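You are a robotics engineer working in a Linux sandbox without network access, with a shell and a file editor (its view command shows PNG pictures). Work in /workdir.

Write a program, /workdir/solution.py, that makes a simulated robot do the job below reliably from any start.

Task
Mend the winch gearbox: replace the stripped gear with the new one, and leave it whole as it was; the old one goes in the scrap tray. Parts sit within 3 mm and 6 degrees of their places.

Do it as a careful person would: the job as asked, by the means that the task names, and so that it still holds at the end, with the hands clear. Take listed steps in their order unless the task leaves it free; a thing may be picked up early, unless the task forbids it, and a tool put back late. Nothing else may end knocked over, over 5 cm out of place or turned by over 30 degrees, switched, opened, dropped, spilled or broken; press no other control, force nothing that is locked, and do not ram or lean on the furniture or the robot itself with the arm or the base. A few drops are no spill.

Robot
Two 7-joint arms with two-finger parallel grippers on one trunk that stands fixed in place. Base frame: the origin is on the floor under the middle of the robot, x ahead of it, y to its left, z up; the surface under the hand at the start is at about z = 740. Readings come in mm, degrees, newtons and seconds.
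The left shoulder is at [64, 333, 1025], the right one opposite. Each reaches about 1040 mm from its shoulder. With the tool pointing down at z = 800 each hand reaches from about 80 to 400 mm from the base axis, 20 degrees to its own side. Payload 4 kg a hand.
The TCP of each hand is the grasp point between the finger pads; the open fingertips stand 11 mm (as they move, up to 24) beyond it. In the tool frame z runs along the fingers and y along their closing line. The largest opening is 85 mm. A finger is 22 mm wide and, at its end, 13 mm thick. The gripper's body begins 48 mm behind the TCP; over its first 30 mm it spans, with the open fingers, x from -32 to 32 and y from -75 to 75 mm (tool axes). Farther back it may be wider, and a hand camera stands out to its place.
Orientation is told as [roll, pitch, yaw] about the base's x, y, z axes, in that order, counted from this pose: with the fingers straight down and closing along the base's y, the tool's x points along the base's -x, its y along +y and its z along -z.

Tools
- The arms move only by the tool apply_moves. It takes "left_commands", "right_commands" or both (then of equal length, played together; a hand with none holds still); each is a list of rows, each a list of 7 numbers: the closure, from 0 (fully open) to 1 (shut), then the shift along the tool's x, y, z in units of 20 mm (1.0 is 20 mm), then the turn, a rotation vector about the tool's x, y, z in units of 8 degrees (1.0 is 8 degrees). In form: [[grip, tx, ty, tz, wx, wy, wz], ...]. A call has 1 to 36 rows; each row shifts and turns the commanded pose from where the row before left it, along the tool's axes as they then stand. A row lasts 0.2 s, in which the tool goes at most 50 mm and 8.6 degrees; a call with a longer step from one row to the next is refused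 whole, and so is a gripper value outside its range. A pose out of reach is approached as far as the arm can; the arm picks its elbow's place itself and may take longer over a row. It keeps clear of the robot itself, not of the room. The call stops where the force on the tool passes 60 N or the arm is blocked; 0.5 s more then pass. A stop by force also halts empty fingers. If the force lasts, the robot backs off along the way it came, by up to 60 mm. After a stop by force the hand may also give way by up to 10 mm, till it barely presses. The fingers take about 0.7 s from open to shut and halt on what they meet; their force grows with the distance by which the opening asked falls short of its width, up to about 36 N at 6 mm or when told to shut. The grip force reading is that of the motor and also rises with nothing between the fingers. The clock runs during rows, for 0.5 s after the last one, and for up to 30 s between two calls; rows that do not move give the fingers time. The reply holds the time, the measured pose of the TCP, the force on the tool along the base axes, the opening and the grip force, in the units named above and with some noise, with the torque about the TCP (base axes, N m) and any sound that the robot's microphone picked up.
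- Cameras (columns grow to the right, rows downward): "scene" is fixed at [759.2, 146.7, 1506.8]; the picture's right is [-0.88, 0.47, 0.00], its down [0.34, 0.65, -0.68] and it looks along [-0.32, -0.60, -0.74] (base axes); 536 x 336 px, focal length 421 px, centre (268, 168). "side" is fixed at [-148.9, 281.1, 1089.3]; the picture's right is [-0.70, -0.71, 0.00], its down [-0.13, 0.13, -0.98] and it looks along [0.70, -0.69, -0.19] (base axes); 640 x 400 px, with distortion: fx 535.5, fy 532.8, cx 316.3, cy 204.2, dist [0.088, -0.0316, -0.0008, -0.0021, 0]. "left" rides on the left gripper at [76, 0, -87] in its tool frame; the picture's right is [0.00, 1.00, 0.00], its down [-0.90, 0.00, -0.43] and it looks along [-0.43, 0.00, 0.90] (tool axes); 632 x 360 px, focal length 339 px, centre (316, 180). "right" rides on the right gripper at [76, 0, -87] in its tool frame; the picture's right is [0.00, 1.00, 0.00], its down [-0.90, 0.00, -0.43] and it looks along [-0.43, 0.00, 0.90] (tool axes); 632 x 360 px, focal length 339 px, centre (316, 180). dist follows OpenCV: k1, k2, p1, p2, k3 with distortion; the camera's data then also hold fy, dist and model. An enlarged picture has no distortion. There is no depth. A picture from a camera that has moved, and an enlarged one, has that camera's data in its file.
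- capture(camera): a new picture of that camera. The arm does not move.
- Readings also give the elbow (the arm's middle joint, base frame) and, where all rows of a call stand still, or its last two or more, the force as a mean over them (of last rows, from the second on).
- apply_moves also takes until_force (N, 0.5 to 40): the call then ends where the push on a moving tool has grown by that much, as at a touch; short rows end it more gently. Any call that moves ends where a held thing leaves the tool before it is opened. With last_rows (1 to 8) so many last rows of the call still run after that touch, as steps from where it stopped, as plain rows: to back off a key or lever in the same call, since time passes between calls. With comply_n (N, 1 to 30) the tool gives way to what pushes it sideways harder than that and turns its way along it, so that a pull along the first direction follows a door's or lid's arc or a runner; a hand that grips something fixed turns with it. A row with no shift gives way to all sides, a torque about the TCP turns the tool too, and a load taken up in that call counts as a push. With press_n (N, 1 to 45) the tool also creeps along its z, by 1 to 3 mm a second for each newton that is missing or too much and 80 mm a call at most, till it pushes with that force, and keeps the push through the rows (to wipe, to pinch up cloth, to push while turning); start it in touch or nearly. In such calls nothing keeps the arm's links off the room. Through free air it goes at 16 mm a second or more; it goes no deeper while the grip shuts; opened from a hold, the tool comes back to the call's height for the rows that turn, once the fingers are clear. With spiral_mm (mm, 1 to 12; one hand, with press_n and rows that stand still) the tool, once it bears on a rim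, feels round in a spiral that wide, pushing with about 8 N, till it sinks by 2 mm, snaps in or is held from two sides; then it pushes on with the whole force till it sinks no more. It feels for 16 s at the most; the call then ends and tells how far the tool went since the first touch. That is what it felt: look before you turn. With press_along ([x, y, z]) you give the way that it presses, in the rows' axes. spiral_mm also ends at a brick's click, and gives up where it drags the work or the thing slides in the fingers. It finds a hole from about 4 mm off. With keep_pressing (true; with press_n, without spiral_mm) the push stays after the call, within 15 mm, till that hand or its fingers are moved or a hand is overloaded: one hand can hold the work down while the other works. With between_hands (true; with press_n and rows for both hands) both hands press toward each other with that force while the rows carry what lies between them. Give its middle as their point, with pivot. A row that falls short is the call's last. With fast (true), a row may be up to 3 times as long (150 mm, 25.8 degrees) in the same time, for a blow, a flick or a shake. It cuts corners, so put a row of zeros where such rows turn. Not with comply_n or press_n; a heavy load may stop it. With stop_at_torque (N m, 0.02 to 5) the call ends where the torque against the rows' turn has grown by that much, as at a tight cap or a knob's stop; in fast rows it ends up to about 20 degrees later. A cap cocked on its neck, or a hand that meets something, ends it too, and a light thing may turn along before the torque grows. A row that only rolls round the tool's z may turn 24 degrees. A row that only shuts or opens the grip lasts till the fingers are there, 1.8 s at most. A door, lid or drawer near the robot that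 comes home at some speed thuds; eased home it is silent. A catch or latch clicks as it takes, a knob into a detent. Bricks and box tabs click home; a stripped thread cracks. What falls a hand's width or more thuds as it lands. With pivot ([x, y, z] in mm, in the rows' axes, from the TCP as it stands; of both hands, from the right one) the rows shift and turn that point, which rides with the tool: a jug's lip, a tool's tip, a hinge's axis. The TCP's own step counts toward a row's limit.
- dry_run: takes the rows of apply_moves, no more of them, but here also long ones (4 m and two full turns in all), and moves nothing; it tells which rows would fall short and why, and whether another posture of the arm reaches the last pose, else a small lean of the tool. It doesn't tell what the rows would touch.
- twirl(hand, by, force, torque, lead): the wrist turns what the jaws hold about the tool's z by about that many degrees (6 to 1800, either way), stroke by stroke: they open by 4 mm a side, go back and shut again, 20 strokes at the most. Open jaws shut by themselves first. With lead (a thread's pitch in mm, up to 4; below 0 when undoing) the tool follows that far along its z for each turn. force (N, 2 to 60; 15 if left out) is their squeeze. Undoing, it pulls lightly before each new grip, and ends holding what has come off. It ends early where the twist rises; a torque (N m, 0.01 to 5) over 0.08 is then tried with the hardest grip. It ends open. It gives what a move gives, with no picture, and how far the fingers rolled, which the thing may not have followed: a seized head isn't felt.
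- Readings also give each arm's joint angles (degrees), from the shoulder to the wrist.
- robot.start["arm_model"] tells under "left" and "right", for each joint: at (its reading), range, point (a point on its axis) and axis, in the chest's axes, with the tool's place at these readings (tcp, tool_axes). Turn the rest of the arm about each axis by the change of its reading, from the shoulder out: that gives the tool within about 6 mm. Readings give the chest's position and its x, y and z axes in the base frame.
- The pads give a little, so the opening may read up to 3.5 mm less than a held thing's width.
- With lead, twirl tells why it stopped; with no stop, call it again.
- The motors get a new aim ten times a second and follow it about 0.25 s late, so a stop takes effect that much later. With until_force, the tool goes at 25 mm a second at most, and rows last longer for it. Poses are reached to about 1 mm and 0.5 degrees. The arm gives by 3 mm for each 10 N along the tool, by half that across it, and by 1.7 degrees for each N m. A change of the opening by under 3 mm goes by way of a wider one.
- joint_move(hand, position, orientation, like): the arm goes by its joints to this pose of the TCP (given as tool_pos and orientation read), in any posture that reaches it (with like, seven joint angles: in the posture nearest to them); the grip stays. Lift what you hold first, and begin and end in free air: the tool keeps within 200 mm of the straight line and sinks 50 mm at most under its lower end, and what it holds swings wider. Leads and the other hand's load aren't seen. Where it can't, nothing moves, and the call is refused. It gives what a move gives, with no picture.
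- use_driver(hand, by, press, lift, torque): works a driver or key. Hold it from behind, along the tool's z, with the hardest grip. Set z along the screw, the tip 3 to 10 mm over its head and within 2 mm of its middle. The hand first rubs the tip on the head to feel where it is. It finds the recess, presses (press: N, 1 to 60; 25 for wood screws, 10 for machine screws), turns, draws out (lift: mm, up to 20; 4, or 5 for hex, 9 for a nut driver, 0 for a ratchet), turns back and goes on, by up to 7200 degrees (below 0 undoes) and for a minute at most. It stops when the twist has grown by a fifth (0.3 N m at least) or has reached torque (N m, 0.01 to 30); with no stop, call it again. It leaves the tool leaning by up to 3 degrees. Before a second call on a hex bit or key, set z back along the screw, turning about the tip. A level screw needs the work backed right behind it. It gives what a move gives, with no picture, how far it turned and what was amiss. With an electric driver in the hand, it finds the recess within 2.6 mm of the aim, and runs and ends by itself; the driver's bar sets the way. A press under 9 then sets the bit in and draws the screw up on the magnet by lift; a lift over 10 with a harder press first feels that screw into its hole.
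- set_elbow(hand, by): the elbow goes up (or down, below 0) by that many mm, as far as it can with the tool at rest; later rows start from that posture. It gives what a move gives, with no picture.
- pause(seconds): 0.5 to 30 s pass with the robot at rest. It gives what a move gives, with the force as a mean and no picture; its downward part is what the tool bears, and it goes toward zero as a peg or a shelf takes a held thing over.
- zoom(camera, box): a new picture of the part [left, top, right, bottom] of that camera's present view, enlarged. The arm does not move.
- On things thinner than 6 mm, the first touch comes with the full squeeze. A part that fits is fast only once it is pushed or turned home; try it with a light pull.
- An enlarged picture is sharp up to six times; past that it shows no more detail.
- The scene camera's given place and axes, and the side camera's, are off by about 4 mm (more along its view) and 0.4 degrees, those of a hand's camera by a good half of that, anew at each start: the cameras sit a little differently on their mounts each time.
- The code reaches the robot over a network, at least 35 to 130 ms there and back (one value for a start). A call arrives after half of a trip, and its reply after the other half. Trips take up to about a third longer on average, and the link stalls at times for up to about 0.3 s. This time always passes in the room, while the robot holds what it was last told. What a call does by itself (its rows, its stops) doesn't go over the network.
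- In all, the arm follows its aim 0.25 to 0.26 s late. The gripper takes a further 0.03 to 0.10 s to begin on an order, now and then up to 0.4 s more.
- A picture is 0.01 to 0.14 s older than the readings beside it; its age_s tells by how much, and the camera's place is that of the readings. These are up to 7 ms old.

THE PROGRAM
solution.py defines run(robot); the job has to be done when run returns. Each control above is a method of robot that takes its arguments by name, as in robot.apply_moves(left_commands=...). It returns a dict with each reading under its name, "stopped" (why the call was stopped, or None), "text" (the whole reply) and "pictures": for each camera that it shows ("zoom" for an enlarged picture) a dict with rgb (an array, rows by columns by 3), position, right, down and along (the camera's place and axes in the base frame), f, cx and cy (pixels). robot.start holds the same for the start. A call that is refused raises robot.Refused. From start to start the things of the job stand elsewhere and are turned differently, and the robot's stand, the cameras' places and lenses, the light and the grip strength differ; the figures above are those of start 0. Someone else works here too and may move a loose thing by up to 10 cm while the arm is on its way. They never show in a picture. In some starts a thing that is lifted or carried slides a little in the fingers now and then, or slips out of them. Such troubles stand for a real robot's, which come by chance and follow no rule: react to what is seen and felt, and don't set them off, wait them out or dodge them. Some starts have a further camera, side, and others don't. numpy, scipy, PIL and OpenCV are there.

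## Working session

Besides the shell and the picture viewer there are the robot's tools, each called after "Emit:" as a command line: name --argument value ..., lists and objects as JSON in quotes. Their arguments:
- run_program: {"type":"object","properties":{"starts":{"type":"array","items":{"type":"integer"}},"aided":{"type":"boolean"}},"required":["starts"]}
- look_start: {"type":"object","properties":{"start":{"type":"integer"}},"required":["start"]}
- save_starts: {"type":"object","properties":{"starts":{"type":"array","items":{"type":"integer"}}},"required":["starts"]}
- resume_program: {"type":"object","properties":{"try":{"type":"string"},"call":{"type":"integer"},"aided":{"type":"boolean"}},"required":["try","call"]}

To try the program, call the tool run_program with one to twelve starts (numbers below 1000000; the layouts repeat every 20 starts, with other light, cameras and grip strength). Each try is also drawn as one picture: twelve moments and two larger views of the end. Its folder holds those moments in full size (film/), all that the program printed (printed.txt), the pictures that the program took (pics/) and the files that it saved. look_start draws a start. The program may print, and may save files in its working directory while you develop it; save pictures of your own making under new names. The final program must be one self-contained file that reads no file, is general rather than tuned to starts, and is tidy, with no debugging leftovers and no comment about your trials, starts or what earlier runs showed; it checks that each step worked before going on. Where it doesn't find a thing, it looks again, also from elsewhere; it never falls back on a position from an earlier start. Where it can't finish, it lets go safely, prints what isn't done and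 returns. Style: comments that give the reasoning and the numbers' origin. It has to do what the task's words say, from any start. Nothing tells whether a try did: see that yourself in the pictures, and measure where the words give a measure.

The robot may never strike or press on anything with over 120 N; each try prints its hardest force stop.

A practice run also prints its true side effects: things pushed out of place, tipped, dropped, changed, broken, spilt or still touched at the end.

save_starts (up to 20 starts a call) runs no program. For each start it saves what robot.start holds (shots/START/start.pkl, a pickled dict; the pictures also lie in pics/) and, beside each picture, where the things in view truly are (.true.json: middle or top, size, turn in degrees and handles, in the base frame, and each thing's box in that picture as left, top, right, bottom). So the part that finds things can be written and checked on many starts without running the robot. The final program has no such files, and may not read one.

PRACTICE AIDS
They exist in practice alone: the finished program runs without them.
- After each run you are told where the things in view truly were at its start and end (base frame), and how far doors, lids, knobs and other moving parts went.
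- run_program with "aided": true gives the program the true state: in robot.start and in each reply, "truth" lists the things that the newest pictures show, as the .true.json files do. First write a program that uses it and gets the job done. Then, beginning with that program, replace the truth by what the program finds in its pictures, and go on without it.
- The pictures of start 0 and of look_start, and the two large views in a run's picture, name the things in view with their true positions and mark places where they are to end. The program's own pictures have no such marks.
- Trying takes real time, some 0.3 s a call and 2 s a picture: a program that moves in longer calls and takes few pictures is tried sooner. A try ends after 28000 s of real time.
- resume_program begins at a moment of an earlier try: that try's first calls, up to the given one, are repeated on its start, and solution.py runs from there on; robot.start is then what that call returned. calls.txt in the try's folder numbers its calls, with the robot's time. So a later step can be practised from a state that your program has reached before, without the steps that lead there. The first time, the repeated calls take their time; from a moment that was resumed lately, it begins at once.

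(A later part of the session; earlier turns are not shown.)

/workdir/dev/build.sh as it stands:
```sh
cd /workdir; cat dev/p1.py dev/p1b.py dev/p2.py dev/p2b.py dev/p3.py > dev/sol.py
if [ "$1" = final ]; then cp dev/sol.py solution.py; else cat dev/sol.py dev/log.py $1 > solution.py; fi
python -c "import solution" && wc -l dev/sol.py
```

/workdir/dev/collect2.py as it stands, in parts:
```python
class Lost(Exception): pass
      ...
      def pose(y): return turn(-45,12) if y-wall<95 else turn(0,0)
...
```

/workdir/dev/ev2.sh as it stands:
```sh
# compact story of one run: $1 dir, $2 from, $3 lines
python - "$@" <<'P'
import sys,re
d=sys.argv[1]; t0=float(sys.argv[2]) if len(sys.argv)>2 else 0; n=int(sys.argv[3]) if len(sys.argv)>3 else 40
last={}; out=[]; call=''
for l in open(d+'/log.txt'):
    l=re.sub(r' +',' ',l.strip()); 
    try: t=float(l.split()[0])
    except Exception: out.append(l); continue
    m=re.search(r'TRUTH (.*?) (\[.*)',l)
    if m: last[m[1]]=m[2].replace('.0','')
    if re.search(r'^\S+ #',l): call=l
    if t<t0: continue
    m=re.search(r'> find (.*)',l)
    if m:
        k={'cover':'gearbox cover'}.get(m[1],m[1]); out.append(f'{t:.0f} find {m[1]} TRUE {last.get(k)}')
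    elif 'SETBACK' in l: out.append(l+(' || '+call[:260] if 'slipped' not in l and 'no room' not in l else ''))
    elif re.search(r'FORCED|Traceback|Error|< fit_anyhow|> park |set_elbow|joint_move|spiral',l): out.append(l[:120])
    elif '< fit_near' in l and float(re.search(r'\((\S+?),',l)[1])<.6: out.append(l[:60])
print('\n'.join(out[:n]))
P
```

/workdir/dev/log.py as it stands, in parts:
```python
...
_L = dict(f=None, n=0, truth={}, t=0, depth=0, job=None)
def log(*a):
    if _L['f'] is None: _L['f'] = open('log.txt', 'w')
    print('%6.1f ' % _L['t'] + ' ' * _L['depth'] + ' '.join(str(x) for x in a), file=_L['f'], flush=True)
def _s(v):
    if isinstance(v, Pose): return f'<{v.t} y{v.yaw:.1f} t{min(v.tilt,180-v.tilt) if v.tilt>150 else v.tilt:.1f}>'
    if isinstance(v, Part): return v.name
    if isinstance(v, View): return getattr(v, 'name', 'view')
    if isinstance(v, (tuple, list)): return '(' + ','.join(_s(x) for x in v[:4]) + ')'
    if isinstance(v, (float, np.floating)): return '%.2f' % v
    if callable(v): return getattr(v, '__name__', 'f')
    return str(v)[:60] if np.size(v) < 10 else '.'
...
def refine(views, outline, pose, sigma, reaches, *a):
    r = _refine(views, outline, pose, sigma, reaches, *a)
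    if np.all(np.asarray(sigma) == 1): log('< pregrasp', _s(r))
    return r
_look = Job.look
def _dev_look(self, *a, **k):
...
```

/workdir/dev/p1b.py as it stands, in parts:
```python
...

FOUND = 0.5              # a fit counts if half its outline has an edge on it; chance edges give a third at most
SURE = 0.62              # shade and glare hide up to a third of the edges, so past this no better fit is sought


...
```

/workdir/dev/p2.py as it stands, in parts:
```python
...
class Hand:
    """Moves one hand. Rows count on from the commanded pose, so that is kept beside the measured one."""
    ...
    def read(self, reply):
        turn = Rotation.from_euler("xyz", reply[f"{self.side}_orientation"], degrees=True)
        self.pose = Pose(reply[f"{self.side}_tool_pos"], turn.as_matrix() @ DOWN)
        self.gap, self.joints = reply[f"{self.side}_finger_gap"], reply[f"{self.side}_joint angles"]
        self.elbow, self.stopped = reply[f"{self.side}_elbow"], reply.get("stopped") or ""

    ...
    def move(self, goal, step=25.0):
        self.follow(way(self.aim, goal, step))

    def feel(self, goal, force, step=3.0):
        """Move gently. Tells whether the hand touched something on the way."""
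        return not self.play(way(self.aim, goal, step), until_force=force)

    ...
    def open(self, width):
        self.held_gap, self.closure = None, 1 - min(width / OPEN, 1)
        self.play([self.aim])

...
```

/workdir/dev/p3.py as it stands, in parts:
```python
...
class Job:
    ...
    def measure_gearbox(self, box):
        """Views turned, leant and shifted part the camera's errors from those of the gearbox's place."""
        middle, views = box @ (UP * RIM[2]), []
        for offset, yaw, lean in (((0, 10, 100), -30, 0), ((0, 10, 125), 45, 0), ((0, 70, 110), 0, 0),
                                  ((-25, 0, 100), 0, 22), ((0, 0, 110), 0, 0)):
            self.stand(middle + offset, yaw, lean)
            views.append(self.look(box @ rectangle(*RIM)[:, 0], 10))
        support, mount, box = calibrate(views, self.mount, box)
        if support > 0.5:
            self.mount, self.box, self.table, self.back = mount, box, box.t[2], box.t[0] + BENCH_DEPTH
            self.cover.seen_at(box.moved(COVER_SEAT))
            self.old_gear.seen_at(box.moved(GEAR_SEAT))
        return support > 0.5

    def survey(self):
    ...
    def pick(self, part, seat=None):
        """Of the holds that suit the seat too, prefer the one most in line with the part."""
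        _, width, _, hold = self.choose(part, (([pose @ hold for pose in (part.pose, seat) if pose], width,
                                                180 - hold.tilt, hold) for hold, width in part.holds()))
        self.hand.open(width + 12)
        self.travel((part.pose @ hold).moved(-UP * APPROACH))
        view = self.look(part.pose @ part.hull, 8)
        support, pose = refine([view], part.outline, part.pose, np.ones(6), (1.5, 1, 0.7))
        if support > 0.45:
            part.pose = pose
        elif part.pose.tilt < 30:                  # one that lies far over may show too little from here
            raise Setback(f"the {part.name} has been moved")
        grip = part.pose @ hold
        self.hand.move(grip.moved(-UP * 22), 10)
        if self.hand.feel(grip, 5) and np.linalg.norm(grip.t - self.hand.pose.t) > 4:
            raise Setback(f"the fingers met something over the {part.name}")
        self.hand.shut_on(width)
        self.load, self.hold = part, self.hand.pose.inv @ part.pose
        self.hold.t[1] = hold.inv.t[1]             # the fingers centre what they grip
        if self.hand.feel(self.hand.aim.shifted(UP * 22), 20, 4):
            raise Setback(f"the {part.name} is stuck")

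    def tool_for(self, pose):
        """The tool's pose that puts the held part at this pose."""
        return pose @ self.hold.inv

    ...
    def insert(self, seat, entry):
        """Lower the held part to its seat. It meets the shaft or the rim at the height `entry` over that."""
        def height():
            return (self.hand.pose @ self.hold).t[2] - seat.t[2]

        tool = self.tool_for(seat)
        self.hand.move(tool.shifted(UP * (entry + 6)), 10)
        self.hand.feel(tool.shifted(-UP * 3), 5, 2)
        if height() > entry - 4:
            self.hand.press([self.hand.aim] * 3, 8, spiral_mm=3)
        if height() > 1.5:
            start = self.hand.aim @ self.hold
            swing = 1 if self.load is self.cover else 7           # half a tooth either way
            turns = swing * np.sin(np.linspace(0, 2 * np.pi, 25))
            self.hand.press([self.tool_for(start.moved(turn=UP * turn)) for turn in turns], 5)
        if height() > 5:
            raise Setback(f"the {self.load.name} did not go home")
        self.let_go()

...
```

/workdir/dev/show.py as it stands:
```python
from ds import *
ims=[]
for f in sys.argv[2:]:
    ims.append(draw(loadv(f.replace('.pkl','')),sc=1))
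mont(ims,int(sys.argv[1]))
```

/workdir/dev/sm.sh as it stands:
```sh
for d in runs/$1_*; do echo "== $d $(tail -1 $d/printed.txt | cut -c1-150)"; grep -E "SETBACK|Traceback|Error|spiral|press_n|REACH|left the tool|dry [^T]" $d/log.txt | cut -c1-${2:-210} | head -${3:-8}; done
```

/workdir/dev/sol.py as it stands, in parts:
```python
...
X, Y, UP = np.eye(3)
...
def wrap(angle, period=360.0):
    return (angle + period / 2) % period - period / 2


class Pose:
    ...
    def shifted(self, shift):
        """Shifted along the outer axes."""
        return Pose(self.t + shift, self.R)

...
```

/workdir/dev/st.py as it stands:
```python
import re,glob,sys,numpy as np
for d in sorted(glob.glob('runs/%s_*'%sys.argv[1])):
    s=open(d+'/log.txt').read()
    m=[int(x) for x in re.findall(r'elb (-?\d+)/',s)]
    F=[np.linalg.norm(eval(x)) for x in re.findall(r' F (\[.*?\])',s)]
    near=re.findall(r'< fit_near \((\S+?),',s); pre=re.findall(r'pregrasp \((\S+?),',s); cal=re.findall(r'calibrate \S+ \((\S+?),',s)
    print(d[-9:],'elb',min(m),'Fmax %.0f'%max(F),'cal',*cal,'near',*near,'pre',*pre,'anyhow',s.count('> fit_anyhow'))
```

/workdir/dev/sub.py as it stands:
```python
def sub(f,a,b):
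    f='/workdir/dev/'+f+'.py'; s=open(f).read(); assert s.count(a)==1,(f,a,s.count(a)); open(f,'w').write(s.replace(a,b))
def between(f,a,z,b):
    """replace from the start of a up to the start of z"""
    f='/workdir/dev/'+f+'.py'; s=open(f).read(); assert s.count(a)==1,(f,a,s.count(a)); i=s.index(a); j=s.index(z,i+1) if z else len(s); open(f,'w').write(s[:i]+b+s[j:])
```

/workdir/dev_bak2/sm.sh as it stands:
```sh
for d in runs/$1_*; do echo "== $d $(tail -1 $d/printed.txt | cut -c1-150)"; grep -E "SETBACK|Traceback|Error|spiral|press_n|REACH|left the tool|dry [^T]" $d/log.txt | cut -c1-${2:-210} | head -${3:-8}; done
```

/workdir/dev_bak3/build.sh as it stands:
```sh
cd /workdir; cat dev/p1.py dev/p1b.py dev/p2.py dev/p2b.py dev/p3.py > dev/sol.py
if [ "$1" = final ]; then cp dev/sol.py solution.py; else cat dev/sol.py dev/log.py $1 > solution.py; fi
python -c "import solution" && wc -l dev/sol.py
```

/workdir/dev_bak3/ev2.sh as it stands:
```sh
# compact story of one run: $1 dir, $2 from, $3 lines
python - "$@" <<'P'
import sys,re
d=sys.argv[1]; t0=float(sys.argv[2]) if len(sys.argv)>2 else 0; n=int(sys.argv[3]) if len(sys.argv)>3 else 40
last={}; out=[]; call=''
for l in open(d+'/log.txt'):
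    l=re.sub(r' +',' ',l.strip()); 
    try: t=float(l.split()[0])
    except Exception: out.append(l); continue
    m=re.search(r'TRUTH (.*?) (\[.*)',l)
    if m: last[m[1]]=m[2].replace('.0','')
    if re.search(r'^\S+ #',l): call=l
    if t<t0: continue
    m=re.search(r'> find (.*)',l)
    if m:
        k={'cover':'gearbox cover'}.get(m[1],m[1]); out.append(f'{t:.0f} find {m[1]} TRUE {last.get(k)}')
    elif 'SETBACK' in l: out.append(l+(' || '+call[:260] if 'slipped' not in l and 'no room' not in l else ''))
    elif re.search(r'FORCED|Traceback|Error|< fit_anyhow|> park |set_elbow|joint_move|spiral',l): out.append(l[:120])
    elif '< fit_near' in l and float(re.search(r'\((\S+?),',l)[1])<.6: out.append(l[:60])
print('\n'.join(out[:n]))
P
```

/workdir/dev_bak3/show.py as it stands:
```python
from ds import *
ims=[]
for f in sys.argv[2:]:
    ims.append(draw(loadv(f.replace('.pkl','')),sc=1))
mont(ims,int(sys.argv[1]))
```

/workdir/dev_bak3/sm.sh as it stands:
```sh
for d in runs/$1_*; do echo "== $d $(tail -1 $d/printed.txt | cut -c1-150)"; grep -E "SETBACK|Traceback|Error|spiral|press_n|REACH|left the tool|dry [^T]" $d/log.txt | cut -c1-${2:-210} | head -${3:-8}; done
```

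```bash
cd /workdir/dev; python - <<'P'
from sub import *
sub('p2','''    def feel(self, goal, force, step=3.0):
''','''    def move_exactly(self, goal):
        """The arm misses a pose by about 1 mm and half a degree; a second move takes that out."""
        self.move(goal, 10)
        self.move(goal @ self.pose.inv @ goal)

    def feel(self, goal, force, step=3.0):
''')
sub('p3','''        tool = self.tool_for(seat)
        self.hand.move(tool.shifted(UP * (entry + 6)), 10)
        self.hand.feel(tool.shifted(-UP * 3), 5, 2)
''','''        self.hand.move_exactly(self.tool_for(seat).shifted(UP * (entry + 6)))
        self.hand.feel(self.hand.aim.shifted(-UP * (entry + 9)), 5, 2)
''')
sub('p3','''        for offset, yaw, lean in (((0, 10, 100), -30, 0), ((0, 10, 125), 45, 0), ((0, 70, 110), 0, 0),
''','''        for offset, yaw, lean in (((0, 10, 100), -10, 0), ((0, 10, 125), 65, 0), ((0, 70, 110), 0, 0),
''')
s=open('log.py').read()
s+='''
_me = Hand.move_exactly
def _dev_me(self, goal):
    mv = self.move; E = []
    def m(g, *a): mv(g, *a); E.append(np.r_[self.pose.t - goal.t, wrap(self.pose.yaw - goal.yaw)])
    self.move = m
    try: _me(self, goal)
    finally: del self.move
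    log('MISS', *E); _L['goal'] = goal
Hand.move_exactly = _dev_me
_fe = Hand.feel
def _dev_fe(self, goal, force, step=3.0):
    r = _fe(self, goal, force, step)
    if step == 2: log('LANDED', self.pose.t - _L['goal'].t)
    return r
Hand.feel = _dev_fe
'''
open('log.py','w').write(s)
P
cd ..; sed -i 's/calibrate \\S+ \\((\\S+?),/calibrate \\S+ \\((\\S+?),/; s/< fit_near \\(/< fit_near\\s+\\(/' dev/st.py; bash dev/build.sh
```

```text
1268 dev/sol.py
```

Emit:
run_program --starts '[516,517,518,519,522,523,526,528,529,530,533,535]' --aided true

```text
start 516: the program ran to its end; ended at 235 s after 131 calls; force stops 0; side effects: none; picture: runs/026_start516/film.png
truly, at the start (base frame, mm): new gear middle [273.0, -317.0, 751.0], turned -100.0 degrees; gearbox cover middle [488.0, -392.0, 800.0], turned -90.0 degrees; stripped gear middle [488.0, -378.0, 790.0], turned -90.0 degrees; scrap tray top [346.0, -428.0, 744.0], turned 106.0 degrees; scrap tray middle [346.0, -428.0, 751.0], turned 106.0 degrees; microfiber cloth middle [544.0, -4.0, 759.0]; folded orange t-shirt middle [355.0, -152.0, 771.0], turned -89.0 degrees; scrap cup middle [708.0, 12.0, 770.0], turned -100.0 degrees; folded orange t-shirt middle [358.0, -148.0, 750.0], turned -91.0 degrees; gearbox leaflet middle [752.0, -269.0, 873.0], turned -89.0 degrees
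truly, at the end (base frame, mm): new gear middle [488.0, -379.0, 790.0], turned -104.0 degrees; gearbox cover middle [488.0, -393.0, 800.0], turned -90.0 degrees; stripped gear middle [346.0, -431.0, 755.0], turned -86.0 degrees; scrap tray top [346.0, -428.0, 744.0], turned 106.0 degrees; scrap tray middle [346.0, -428.0, 751.0], turned 106.0 degrees; folded orange t-shirt middle [355.0, -152.0, 771.0], turned -89.0 degrees; folded orange t-shirt middle [358.0, -148.0, 750.0], turned -91.0 degrees; microfiber cloth middle [544.0, -4.0, 759.0]; scrap cup middle [708.0, 12.0, 770.0], turned -100.0 degrees
The gearbox is mended.

start 517: the program ran to its end; ended at 227 s after 128 calls; force stops 0; side effects: none; picture: runs/026_start517/film.png
truly, at the start (base frame, mm): new gear middle [255.0, -486.0, 751.0], turned -115.0 degrees; gearbox cover middle [488.0, -442.0, 800.0], turned -90.0 degrees; stripped gear middle [488.0, -428.0, 790.0], turned -90.0 degrees; scrap tray top [380.0, -409.0, 744.0], turned -52.0 degrees; microfiber cloth middle [544.0, -54.0, 759.0]; scrap cup middle [708.0, -38.0, 770.0], turned -100.0 degrees; folded orange t-shirt middle [355.0, -202.0, 771.0], turned -89.0 degrees; folded orange t-shirt middle [358.0, -198.0, 750.0], turned -91.0 degrees; scrap tray middle [380.0, -409.0, 751.0], turned -52.0 degrees; gearbox leaflet middle [767.0, -345.0, 873.0], turned -94.0 degrees
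truly, at the end (base frame, mm): new gear middle [488.0, -428.0, 790.0], turned -118.0 degrees; gearbox cover middle [488.0, -443.0, 800.0], turned -90.0 degrees; stripped gear middle [377.0, -410.0, 755.0], turned -86.0 degrees; scrap tray top [380.0, -409.0, 744.0], turned -52.0 degrees; scrap tray middle [380.0, -409.0, 751.0], turned -52.0 degrees; folded orange t-shirt middle [355.0, -202.0, 771.0], turned -89.0 degrees; folded orange t-shirt middle [358.0, -198.0, 750.0], turned -91.0 degrees; microfiber cloth middle [544.0, -54.0, 759.0]; scrap cup middle [708.0, -38.0, 770.0], turned -100.0 degrees; gearbox leaflet middle [767.0, -345.0, 873.0], turned -94.0 degrees
The gearbox is mended.

start 518: the program ran to its end; ended at 270 s after 153 calls; force stops 0; side effects: none; picture: runs/026_start518/film.png
truly, at the start (base frame, mm): new gear middle [369.0, -356.0, 751.0], turned -17.0 degrees; gearbox cover middle [538.0, -392.0, 800.0], turned -90.0 degrees; stripped gear middle [538.0, -378.0, 790.0], turned -90.0 degrees; scrap tray top [420.0, -462.0, 744.0], turned -2.0 degrees; folded orange t-shirt middle [405.0, -152.0, 771.0], turned -89.0 degrees; folded orange t-shirt middle [408.0, -148.0, 750.0], turned -91.0 degrees; microfiber cloth middle [594.0, -4.0, 759.0]; scrap tray middle [420.0, -462.0, 751.0], turned -2.0 degrees; scrap cup middle [758.0, 12.0, 770.0], turned -100.0 degrees
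truly, at the end (base frame, mm): new gear middle [538.0, -379.0, 790.0], turned -21.0 degrees; gearbox cover middle [538.0, -393.0, 800.0], turned -90.0 degrees; stripped gear middle [419.0, -464.0, 755.0], turned -101.0 degrees; scrap tray top [420.0, -462.0, 744.0], turned -2.0 degrees; scrap tray middle [420.0, -462.0, 751.0], turned -2.0 degrees; folded orange t-shirt middle [405.0, -152.0, 771.0], turned -89.0 degrees; folded orange t-shirt middle [408.0, -148.0, 750.0], turned -91.0 degrees; microfiber cloth middle [594.0, -4.0, 759.0]
The gearbox is mended.

start 519: the program ran to its end; ended at 236 s after 127 calls; force stops 0; side effects: none; picture: runs/026_start519/film.png
truly, at the start (base frame, mm): new gear middle [374.0, -391.0, 751.0], turned 93.0 degrees; gearbox cover middle [638.0, -442.0, 800.0], turned -90.0 degrees; stripped gear middle [638.0, -428.0, 790.0], turned -90.0 degrees; scrap tray top [483.0, -441.0, 744.0], turned -40.0 degrees; scrap tray middle [483.0, -441.0, 751.0], turned -40.0 degrees; folded orange t-shirt middle [505.0, -202.0, 771.0], turned -89.0 degrees; folded orange t-shirt middle [508.0, -198.0, 750.0], turned -91.0 degrees; microfiber cloth middle [694.0, -54.0, 759.0]
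truly, at the end (base frame, mm): new gear middle [638.0, -428.0, 790.0], turned 90.0 degrees; gearbox cover middle [638.0, -442.0, 800.0], turned -90.0 degrees; stripped gear middle [482.0, -443.0, 755.0], turned -86.0 degrees; scrap tray top [483.0, -441.0, 744.0], turned -40.0 degrees; scrap tray middle [483.0, -441.0, 751.0], turned -40.0 degrees; folded orange t-shirt middle [505.0, -202.0, 771.0], turned -89.0 degrees; folded orange t-shirt middle [508.0, -198.0, 750.0], turned -91.0 degrees
The gearbox is mended.

start 522: the program ran to its end; ended at 222 s after 124 calls; force stops 0; side effects: none; picture: runs/026_start522/film.png
truly, at the start (base frame, mm): new gear middle [528.0, -438.0, 751.0], turned 50.0 degrees; gearbox cover middle [638.0, -492.0, 800.0], turned -90.0 degrees; stripped gear middle [638.0, -478.0, 790.0], turned -90.0 degrees; scrap tray top [470.0, -534.0, 744.0], turned 2.0 degrees; scrap tray middle [470.0, -534.0, 751.0], turned 2.0 degrees; folded orange t-shirt middle [505.0, -252.0, 771.0], turned -89.0 degrees; folded orange t-shirt middle [508.0, -248.0, 750.0], turned -91.0 degrees
truly, at the end (base frame, mm): new gear middle [638.0, -478.0, 790.0], turned 48.0 degrees; gearbox cover middle [638.0, -492.0, 800.0], turned -90.0 degrees; stripped gear middle [468.0, -536.0, 755.0], turned -86.0 degrees; scrap tray top [470.0, -534.0, 744.0], turned 2.0 degrees; scrap tray middle [470.0, -534.0, 751.0], turned 2.0 degrees; folded orange t-shirt middle [505.0, -252.0, 771.0], turned -89.0 degrees; folded orange t-shirt middle [508.0, -248.0, 750.0], turned -91.0 degrees
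The gearbox is mended.

start 523: the program ran to its end; ended at 250 s after 132 calls; force stops 0; side effects: none; picture: runs/026_start523/film.png
truly, at the start (base frame, mm): new gear middle [533.0, -263.0, 751.0], turned 163.0 degrees; gearbox cover middle [638.0, -342.0, 800.0], turned -90.0 degrees; stripped gear middle [638.0, -328.0, 790.0], turned -90.0 degrees; scrap tray top [468.0, -396.0, 744.0], turned -92.0 degrees; folded orange t-shirt middle [505.0, -102.0, 771.0], turned -89.0 degrees; folded orange t-shirt middle [508.0, -98.0, 750.0], turned -91.0 degrees; scrap tray middle [468.0, -396.0, 751.0], turned -92.0 degrees; microfiber cloth middle [694.0, 46.0, 759.0]
truly, at the end (base frame, mm): new gear middle [638.0, -328.0, 790.0], turned 157.0 degrees; gearbox cover middle [638.0, -343.0, 800.0], turned -90.0 degrees; stripped gear middle [467.0, -399.0, 755.0], turned -86.0 degrees; scrap tray top [468.0, -396.0, 744.0], turned -92.0 degrees; scrap tray middle [468.0, -396.0, 751.0], turned -92.0 degrees; folded orange t-shirt middle [505.0, -102.0, 771.0], turned -89.0 degrees; folded orange t-shirt middle [508.0, -98.0, 750.0], turned -91.0 degrees
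The gearbox is mended.

start 526: the program ran to its end; ended at 287 s after 151 calls; force stops 0; side effects: none; picture: runs/026_start526/film.png
truly, at the start (base frame, mm): new gear middle [450.0, -473.0, 751.0], turned -123.0 degrees; gearbox cover middle [538.0, -392.0, 800.0], turned -90.0 degrees; stripped gear middle [538.0, -378.0, 790.0], turned -90.0 degrees; scrap tray top [321.0, -421.0, 744.0], turned 144.0 degrees; folded orange t-shirt middle [405.0, -152.0, 771.0], turned -89.0 degrees; folded orange t-shirt middle [408.0, -148.0, 750.0], turned -91.0 degrees; microfiber cloth middle [594.0, -4.0, 759.0]; scrap tray middle [321.0, -421.0, 751.0], turned 144.0 degrees; scrap cup middle [758.0, 12.0, 770.0], turned -100.0 degrees
truly, at the end (base frame, mm): new gear middle [538.0, -378.0, 790.0], turned -118.0 degrees; gearbox cover middle [538.0, -392.0, 800.0], turned -90.0 degrees; stripped gear middle [322.0, -421.0, 755.0], turned -86.0 degrees; scrap tray top [321.0, -421.0, 744.0], turned 144.0 degrees; scrap tray middle [321.0, -421.0, 751.0], turned 144.0 degrees; folded orange t-shirt middle [405.0, -152.0, 771.0], turned -89.0 degrees; folded orange t-shirt middle [408.0, -148.0, 750.0], turned -91.0 degrees; microfiber cloth middle [594.0, -4.0, 759.0]
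The gearbox is mended.

start 528: the program ran to its end; ended at 304 s after 167 calls; force stops 0; side effects: none; picture: runs/026_start528/film.png
truly, at the start (base frame, mm): new gear middle [411.0, -405.0, 751.0], turned -16.0 degrees; gearbox cover middle [588.0, -442.0, 800.0], turned -90.0 degrees; stripped gear middle [588.0, -428.0, 790.0], turned -90.0 degrees; scrap tray top [442.0, -495.0, 744.0], turned -84.0 degrees; folded orange t-shirt middle [455.0, -202.0, 771.0], turned -89.0 degrees; folded orange t-shirt middle [458.0, -198.0, 750.0], turned -91.0 degrees; scrap tray middle [442.0, -495.0, 751.0], turned -84.0 degrees; microfiber cloth middle [644.0, -54.0, 759.0]
truly, at the end (base frame, mm): new gear middle [589.0, -428.0, 790.0], turned -12.0 degrees; gearbox cover middle [588.0, -442.0, 800.0], turned -90.0 degrees; stripped gear middle [441.0, -497.0, 755.0], turned -86.0 degrees; scrap tray top [442.0, -495.0, 744.0], turned -84.0 degrees; scrap tray middle [442.0, -495.0, 751.0], turned -84.0 degrees; folded orange t-shirt middle [455.0, -202.0, 771.0], turned -89.0 degrees; folded orange t-shirt middle [458.0, -198.0, 750.0], turned -91.0 degrees
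The gearbox is mended.

start 529: the program ran to its end; ended at 250 s after 136 calls; force stops 0; side effects: none; picture: runs/026_start529/film.png
truly, at the start (base frame, mm): new gear middle [462.0, -326.0, 751.0], turned 176.0 degrees; gearbox cover middle [538.0, -342.0, 800.0], turned -90.0 degrees; stripped gear middle [538.0, -328.0, 790.0], turned -90.0 degrees; scrap tray top [331.0, -319.0, 744.0], turned -121.0 degrees; scrap tray middle [331.0, -319.0, 751.0], turned -121.0 degrees; folded orange t-shirt middle [405.0, -102.0, 771.0], turned -89.0 degrees; folded orange t-shirt middle [408.0, -98.0, 750.0], turned -91.0 degrees; microfiber cloth middle [594.0, 46.0, 759.0]
truly, at the end (base frame, mm): new gear middle [538.0, -328.0, 790.0], turned 173.0 degrees; gearbox cover middle [538.0, -343.0, 800.0], turned -90.0 degrees; stripped gear middle [332.0, -322.0, 755.0], turned -86.0 degrees; scrap tray top [331.0, -319.0, 744.0], turned -121.0 degrees; scrap tray middle [331.0, -319.0, 751.0], turned -121.0 degrees; folded orange t-shirt middle [405.0, -102.0, 771.0], turned -89.0 degrees; folded orange t-shirt middle [408.0, -98.0, 750.0], turned -91.0 degrees; microfiber cloth middle [594.0, 46.0, 759.0]
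The gearbox is mended.

start 530: the program ran to its end; ended at 234 s after 134 calls; force stops 0; side effects: none; picture: runs/026_start530/film.png
truly, at the start (base frame, mm): new gear middle [347.0, -343.0, 751.0], turned -23.0 degrees; gearbox cover middle [588.0, -342.0, 800.0], turned -90.0 degrees; stripped gear middle [588.0, -328.0, 790.0], turned -90.0 degrees; scrap tray top [463.0, -319.0, 744.0], turned -177.0 degrees; folded orange t-shirt middle [455.0, -102.0, 771.0], turned -89.0 degrees; folded orange t-shirt middle [458.0, -98.0, 750.0], turned -91.0 degrees; scrap tray middle [463.0, -319.0, 751.0], turned -177.0 degrees; microfiber cloth middle [644.0, 46.0, 759.0]
truly, at the end (base frame, mm): new gear middle [588.0, -329.0, 790.0], turned -21.0 degrees; gearbox cover middle [588.0, -342.0, 800.0], turned -90.0 degrees; stripped gear middle [461.0, -318.0, 755.0], turned -86.0 degrees; scrap tray top [463.0, -319.0, 744.0], turned -177.0 degrees; scrap tray middle [463.0, -319.0, 751.0], turned -177.0 degrees; folded orange t-shirt middle [455.0, -102.0, 771.0], turned -89.0 degrees; folded orange t-shirt middle [458.0, -98.0, 750.0], turned -91.0 degrees; microfiber cloth middle [644.0, 46.0, 759.0]; gearbox leaflet middle [841.0, -211.0, 873.0], turned -86.0 degrees
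The gearbox is mended.

start 533: the program ran to its end; ended at 312 s after 157 calls; force stops 0; side effects: none; picture: runs/026_start533/film.png
truly, at the start (base frame, mm): new gear middle [570.0, -308.0, 751.0], turned 178.0 degrees; gearbox cover middle [688.0, -392.0, 800.0], turned -90.0 degrees; stripped gear middle [688.0, -378.0, 790.0], turned -90.0 degrees; scrap tray top [547.0, -435.0, 744.0], turned -68.0 degrees; folded orange t-shirt middle [555.0, -152.0, 771.0], turned -89.0 degrees; folded orange t-shirt middle [558.0, -148.0, 750.0], turned -91.0 degrees; scrap tray middle [547.0, -435.0, 751.0], turned -68.0 degrees
truly, at the end (base frame, mm): new gear middle [688.0, -378.0, 790.0], turned 158.0 degrees; gearbox cover middle [688.0, -393.0, 800.0], turned -90.0 degrees; stripped gear middle [544.0, -437.0, 755.0], turned -86.0 degrees; scrap tray top [547.0, -435.0, 744.0], turned -68.0 degrees; scrap tray middle [547.0, -435.0, 751.0], turned -68.0 degrees; folded orange t-shirt middle [555.0, -156.0, 771.0], turned -89.0 degrees; folded orange t-shirt middle [558.0, -148.0, 750.0], turned -91.0 degrees
The gearbox is mended.

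start 535: the program ran to its end; ended at 295 s after 165 calls; force stops 0; side effects: none; picture: runs/026_start535/film.png
truly, at the start (base frame, mm): new gear middle [379.0, -260.0, 751.0], turned -176.0 degrees; gearbox cover middle [538.0, -342.0, 800.0], turned -90.0 degrees; stripped gear middle [538.0, -328.0, 790.0], turned -90.0 degrees; scrap tray top [364.0, -393.0, 744.0], turned -77.0 degrees; scrap tray middle [364.0, -393.0, 751.0], turned -77.0 degrees; folded orange t-shirt middle [405.0, -102.0, 771.0], turned -89.0 degrees; folded orange t-shirt middle [408.0, -98.0, 750.0], turned -91.0 degrees; microfiber cloth middle [594.0, 46.0, 759.0]; gearbox leaflet middle [810.0, -227.0, 873.0], turned -83.0 degrees; scrap cup middle [758.0, 62.0, 770.0], turned -100.0 degrees
truly, at the end (base frame, mm): new gear middle [538.0, -328.0, 790.0], turned -173.0 degrees; gearbox cover middle [538.0, -343.0, 800.0], turned -90.0 degrees; stripped gear middle [364.0, -395.0, 755.0], turned -86.0 degrees; scrap tray top [364.0, -393.0, 744.0], turned -77.0 degrees; scrap tray middle [364.0, -393.0, 751.0], turned -77.0 degrees; microfiber cloth middle [594.0, 46.0, 759.0]; folded orange t-shirt middle [405.0, -102.0, 771.0], turned -89.0 degrees; scrap cup middle [758.0, 62.0, 770.0], turned -100.0 degrees; folded orange t-shirt middle [408.0, -98.0, 750.0], turned -91.0 degrees
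The gearbox is mended.
```

```bash
cd /workdir; bash dev/sm.sh 026 100 30 | grep -v set_elbow | sed -e 's/  */ /g'; sed -i 's/calibrate \\S+ \\(/calibrate \\S+\\s+\\(/' dev/st.py; python dev/st.py 026; for d in runs/026_*; do grep -hE "MISS|LANDED" $d/log.txt | sed -e 's/^ *[0-9.]* *//; s/  */ /g' | tr '\n' ' '; echo; done;  bash dev/ev2.sh runs/026_start533 0 60 | grep -v set_elbow
```

```text
== runs/026_start516 The gearbox is mended.
 219.4 #122 3 {'press_n': 8, 'spiral_mm': 3} [486.6, -392.4, 833.0] [-0.1, 0.4, 0.3] F [0.7, -0.2,
== runs/026_start517 The gearbox is mended.
== runs/026_start518 The gearbox is mended.
 197.8 SETBACK the cover has been moved
== runs/026_start519 The gearbox is mended.
 220.2 #118 3 {'press_n': 8, 'spiral_mm': 3} [638.9, -442.3, 832.5] [0.3, 0.1, 0.1] F [-0.7, 0.2, 
== runs/026_start522 The gearbox is mended.
== runs/026_start523 The gearbox is mended.
 190.2 #98 3 {'press_n': 8, 'spiral_mm': 3} [637.0, -328.4, 812.3] [0.3, -1.3, -2.8] F [0.9, 0.0, 
== runs/026_start526 The gearbox is mended.
 166.7 SETBACK the new gear has been moved
== runs/026_start528 The gearbox is mended.
 202.8 #113 17 [592.1, -436.0, 867.8] [0.2, -0.2, 0.2] F [-0.7, -0.2, 0.6] gap 0.1 elb 300/102 J1
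 202.8 SETBACK the part slipped out of the fingers
== runs/026_start529 The gearbox is mended.
 188.2 #101 3 {'press_n': 8, 'spiral_mm': 3} [536.7, -327.8, 813.2] [-0.6, -1.0, -3.7] F [-1.0, -0
== runs/026_start530 The gearbox is mended.
== runs/026_start533 The gearbox is mended.
 178.1 SETBACK the fingers did not shut on the part
 292.6 #146 3 {'press_n': 8, 'spiral_mm': 3} [689.5, -392.7, 834.0] [0.8, -0.6, -0.2] F [1.1, 0.1,
== runs/026_start535 The gearbox is mended.
 215.8 SETBACK the cover has been moved
_start516 elb 203 Fmax 3 cal 0.60 near 0.61 0.71 0.75 0.86 0.75 0.62 pre 0.74 0.77 0.87 0.76 anyhow 1
_start517 elb 171 Fmax 2 cal 0.65 near 0.65 0.77 0.76 0.90 0.78 0.65 pre 0.75 0.76 0.90 0.87 anyhow 1
_start518 elb 204 Fmax 3 cal 0.62 near 0.64 0.77 0.78 0.91 0.76 0.10 0.66 pre 0.78 0.78 0.92 0.04 0.78 anyhow 2
_start519 elb 239 Fmax 3 cal 0.66 near 0.64 0.78 0.76 0.90 0.77 0.64 pre 0.77 0.76 0.87 0.86 anyhow 1
_start522 elb 258 Fmax 3 cal 0.71 near 0.69 0.83 0.76 0.88 0.83 0.68 pre 0.77 0.76 0.91 0.89 anyhow 1
_start523 elb 160 Fmax 3 cal 0.70 near 0.66 0.81 0.77 0.88 0.80 0.66 pre 0.80 0.77 0.90 0.89 anyhow 1
_start526 elb 188 Fmax 3 cal 0.75 near 0.66 0.81 0.76 0.00 0.88 0.82 0.68 pre 0.79 0.77 0.07 0.92 0.89 anyhow 2
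_start528 elb 229 Fmax 4 cal 0.69 near 0.68 0.82 0.77 0.89 0.81 0.81 0.68 pre 0.77 0.76 0.90 0.90 0.83 0.88 anyhow 2
_start529 elb 174 Fmax 3 cal 0.72 near 0.64 0.79 0.76 0.88 0.78 0.61 pre 0.76 0.77 0.87 0.85 anyhow 1
_start530 elb 186 Fmax 3 cal 0.69 near 0.65 0.71 0.79 0.90 0.73 0.65 pre 0.66 0.76 0.91 0.80 anyhow 1
_start533 elb 183 Fmax 3 cal 0.68 near 0.61 0.78 0.76 0.00 0.88 0.80 0.63 pre 0.70 0.76 0.90 0.88 0.64 anyhow 2
_start535 elb 163 Fmax 4 cal 0.70 near 0.65 0.80 0.77 0.91 0.79 0.11 0.64 pre 0.78 0.76 0.90 0.10 0.88 anyhow 2
MISS [ 0.7 0.5 1. -0.1] [ 0.1 -0. -0.2 -0.1] LANDED [ -0.2 -0.2 -24.6] MISS [-2. 0.3 -1. 0. ] [ 0.9 0.3 -0.1 0. ] LANDED [ 0.5 -0.5 -8.8] 
MISS [ 1.6 0. 1.4 -0.1] [-1.2 0.6 0.1 -0.1] LANDED [ -0.5 -0.1 -24.6] MISS [-1.1 -0.3 0.3 -0.1] [-0.1 -0.1 0.2 -0.1] LANDED [ -0. -0.1 -15. ] 
MISS [-0.7 -0.4 -0.1 -0.1] [-0.7 -0.3 -0.1 -0.1] LANDED [ 0.3 -0.3 -24.5] MISS [ 0.6 0.5 -0.4 -0. ] [ 0.2 -0.7 0.7 -0. ] LANDED [ 0.2 0.1 -15. ] 
MISS [ 0.2 -0.4 -0.5 0.3] [ 0.2 -0.4 -0.8 -0.2] LANDED [ 0.5 -0.1 -24.8] MISS [-0.7 0.7 0.8 -0.2] [ 0.8 -0.5 0.2 0.4] LANDED [ 0.5 -0.3 -8.8] 
MISS [-0.4 0.4 1.3 0.3] [-0.2 0.4 0.1 -0.2] LANDED [ 0.3 0.7 -24.9] MISS [ 0.2 -0.4 -0.7 0.4] [ 0.2 -0.5 0.4 -0.1] LANDED [ 0. -0.5 -15. ] 
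MISS [-0.5 -0. -1.2 0.3] [ 0.4 0.1 -0.4 -0. ] LANDED [ 1.9 0.1 -6.4] MISS [-0.2 0.4 1.5 -0.1] [ 0.8 -0.6 -0.5 -0.1] LANDED [ 0.1 0.3 -14.9] 
MISS [-0. 0.2 -0.8 0.1] [0.2 0.1 0.1 0.1] LANDED [ 0.1 0.1 -24.9] MISS [ 0.5 -1.3 0.1 -0. ] [ 0.1 0.3 -0.2 -0. ] LANDED [ -0.2 -0.1 -15.4] 
MISS [-0.2 -1. 0.2 0.2] [ 0.4 -0.1 0.3 0.2] LANDED [ 0.6 0.4 -24.6] MISS [-1.1 -1.4 -1.7 -0.1] [-0.1 -0.1 0.3 0.5] LANDED [ -0. 0.2 -14.9] 
MISS [-0.3 1.7 -0.6 -0. ] [ 0.8 -0.9 -0.3 -0. ] LANDED [-0.3 -2. -5.9] MISS [ 0.2 -0.6 0.1 0.1] [ 0.3 -0.6 0.2 0.1] LANDED [ 0.1 0.2 -15.3] 
MISS [ 0.3 -0.3 0.3 -0.2] [-0.4 -0.5 -1.1 0.4] LANDED [ -0. -0.5 -25. ] MISS [-0.8 -1.5 0.8 0. ] [ 1. -0.1 -0.7 0. ] LANDED [ 0. -0.3 -15.4] 
MISS [-0.3 -1.5 -1.9 0.1] [-0. 0.9 -0.1 0. ] LANDED [ 0.4 0.4 -24.9] MISS [ 0.7 -0.3 1.3 -0. ] [ 0.4 0.8 -1.2 -0. ] LANDED [-0.7 1.6 -7.7] 
MISS [ 2. -1.6 -0.5 0.3] [ 0.6 0.7 1.2 -0.2] LANDED [ -0.2 0.4 -24.4] MISS [ 0.5 0.8 -0.1 -0.1] [-0.1 -0.1 0.9 -0.1] LANDED [ -0.3 0.1 -15. ] 
16.9 #4 joint_move {'hand': 'right', 'position': [480.0, -335.1, 1040.0], 'orientation': [0.0, 0.0, 0.0], 'like': [0.0, 
44 find cover TRUE [688, -392, 800] yaw -90 tilt 0
51.5 > park cover
82 find cover TRUE [755, -221, 762] yaw -90 tilt 0
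99 find stripped gear TRUE [688, -378, 790] yaw -90 tilt 0
141 find new gear TRUE [570, -308, 751] yaw 178 tilt 0
160.7 < fit_anyhow (0.75,<[ 569.7 -308.1 740.5] y0.6 t0.2>) cpu 5.1
178.1 SETBACK the fingers did not shut on the part || 178.1 #90 1 [568.2, -307.9, 775.2] [0.1, 0.1, 0.7] F [-0.2, -0.6, -0.2] gap 0.3 elb 319/102 J22,49,32,94,-33,48,-155
181 find new gear TRUE [484, -278, 751] yaw 166 tilt 0
188.1 < fit_near (0.00,None) cpu 2.0
209.2 < fit_anyhow (0.77,<[ 484.2 -278. 740.8] y2.8 t0.1>) cpu 5.5
245 find new gear TRUE [688, -378, 790] yaw 157 tilt 0
251 find cover TRUE [755, -221, 762] yaw -90 tilt 0
292.6 #146 3 {'press_n': 8, 'spiral_mm': 3} [689.5, -392.7, 834.0] [0.8, -0.6, -0.2] F [1.1, 0.1, -1.9] gap 36.3 elb 340
296 find cover TRUE [688, -393, 800] yaw -90 tilt 0
```

```bash
cd /workdir; sed -i 's/a second move takes that out/a second move takes out much of that/' dev/p2.py; d=runs/026_start516; python dev/show.py 3 $d/v03.pkl $d/v04.pkl $d/v05.pkl $d/v06.pkl $d/v07.pkl $d/v10.pkl; cat dev/ds.py | head -60
```

```text
import sys,pickle,glob,os,time
sys.path.insert(0,'/workdir/dev')
from sol import *
NOM=Pose([75.6,0,-87], Rotation.from_matrix(np.column_stack([[0,1,0],[-.9025,0,-.431],[-.431,0,.9025]])).as_matrix())
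MOUNTS=pickle.load(open('/workdir/dev/mounts.pkl','rb'))
def loadv(f,cal=True):
    p=pickle.load(open(f+'.pkl','rb')); d=os.path.dirname(f)
    if 'mount' in p: mount=Pose(*p['mount'])
    else:
        m=MOUNTS.get(d,np.zeros(6))*cal; mount=NOM.moved(m[:3],m[3:])
    v=View(p,Pose(*p['tool']),p['gap'],mount); v.truth=p.get('truth'); v.name=f; v.gap=p['gap']; return v
def startv(i):
    s=pickle.load(open(f'/workdir/shots/{i}/start.pkl','rb')); p=s['pictures']['right']
    v=View(p,Pose(s['right_tool_pos'],np.diag([-1.,1,-1])),85,NOM)
    import json
    v.truth={}
    for f in glob.glob(f'/workdir/shots/{i}/pics/*.true.json'):
        for t in json.load(open(f))['things']:
            if 'centre' in t: v.truth[t['name']]=t
    v.name=f'start{i}'; return v
def T(v,n): return np.array(v.truth[n]['centre'])
def draw(v,pts=(),col=(0,255,0),im=None,sc=1.5,gain=1.4):
    if im is None:
        im=np.clip(255*(v.rgb[:,:,::-1]/255)**(1/gain),0,255).astype(np.uint8).copy()
        im=cv2.resize(im,None,fx=sc,fy=sc,interpolation=cv2.INTER_CUBIC)
        cs,_=cv2.findContours(cv2.resize((~v.clear).astype(np.uint8),None,fx=sc,fy=sc),cv2.RETR_LIST,cv2.CHAIN_APPROX_SIMPLE); cv2.drawContours(im,cs,-1,(255,0,0),1)
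        cv2.putText(im,v.name[-30:],(5,14),0,.45,(0,255,255),1)
    if len(pts):
      for u in (v.project(pts)+0.5)*sc-0.5:
        if np.abs(u).max()<5000: cv2.circle(im,tuple((u*16).round().astype(int)),16,col,-1,cv2.LINE_AA,4)
    return im
def drawp(v,outline,pose,**k): return draw(v,pose@outline(pose.inv@v.camera.t)[:,0],**k)
def mont(ims,cols,out='/tmp/m1.png'):
    ims=list(ims)
    while len(ims)%cols: ims.append(ims[0]*0)
    cv2.imwrite(out,np.vstack([np.hstack(ims[i:i+cols]) for i in range(0,len(ims),cols)]))
DIRS=sorted(glob.glob('runs/008*'))+sorted(glob.glob('runs/011*'))
```

View /tmp/m1.png

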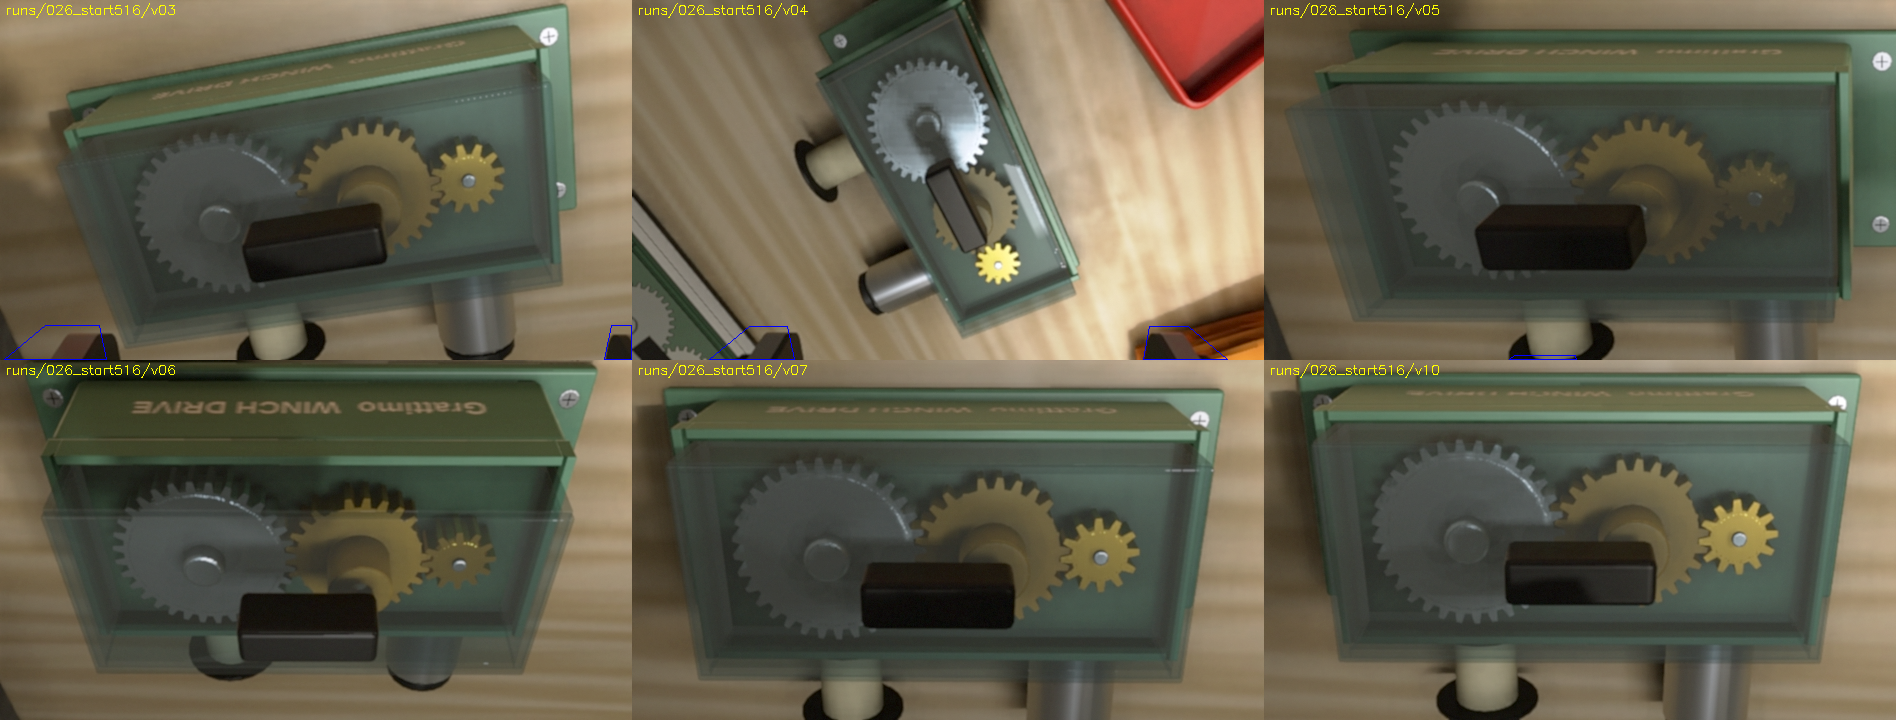

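```bash
cd /workdir/dev; python - <<'P'
from sub import *
sub('p1b','''FOUND = 0.5              # a fit counts if half its outline has an edge on it; chance edges give a third at most
SURE = 0.62              # shade and glare hide up to a third of the edges, so past this no better fit is sought
''','''FOUND = 0.45             # the support from which a fit counts; chance edges give about a third at most
SURE = 0.6               # shade and glare hide up to a third of the edges, so past this no better fit is sought
''')
sub('p3','''        if support > 0.5:
            self.mount,''','''        if support > FOUND:
            self.mount,''')
sub('p3','        return support > 0.5\n','        return support > FOUND\n')
sub('p3','        if support > 0.45:\n','        if support > FOUND:\n')
s=open('log.py').read()
s=s.replace("    if np.all(np.asarray(sigma) == 1): log('< pregrasp', _s(r))\n","    if np.all(np.asarray(sigma) == 1): log('< pregrasp', _s(r))\n    if len(sigma) == 6 and sigma[1] == 0.4: log('< held', _s(r), _s(pose))\n")
open('log.py','w').write(s)
P
cd ..; bash dev/build.sh dev/hook.py
```

```text
1268 dev/sol.py
```

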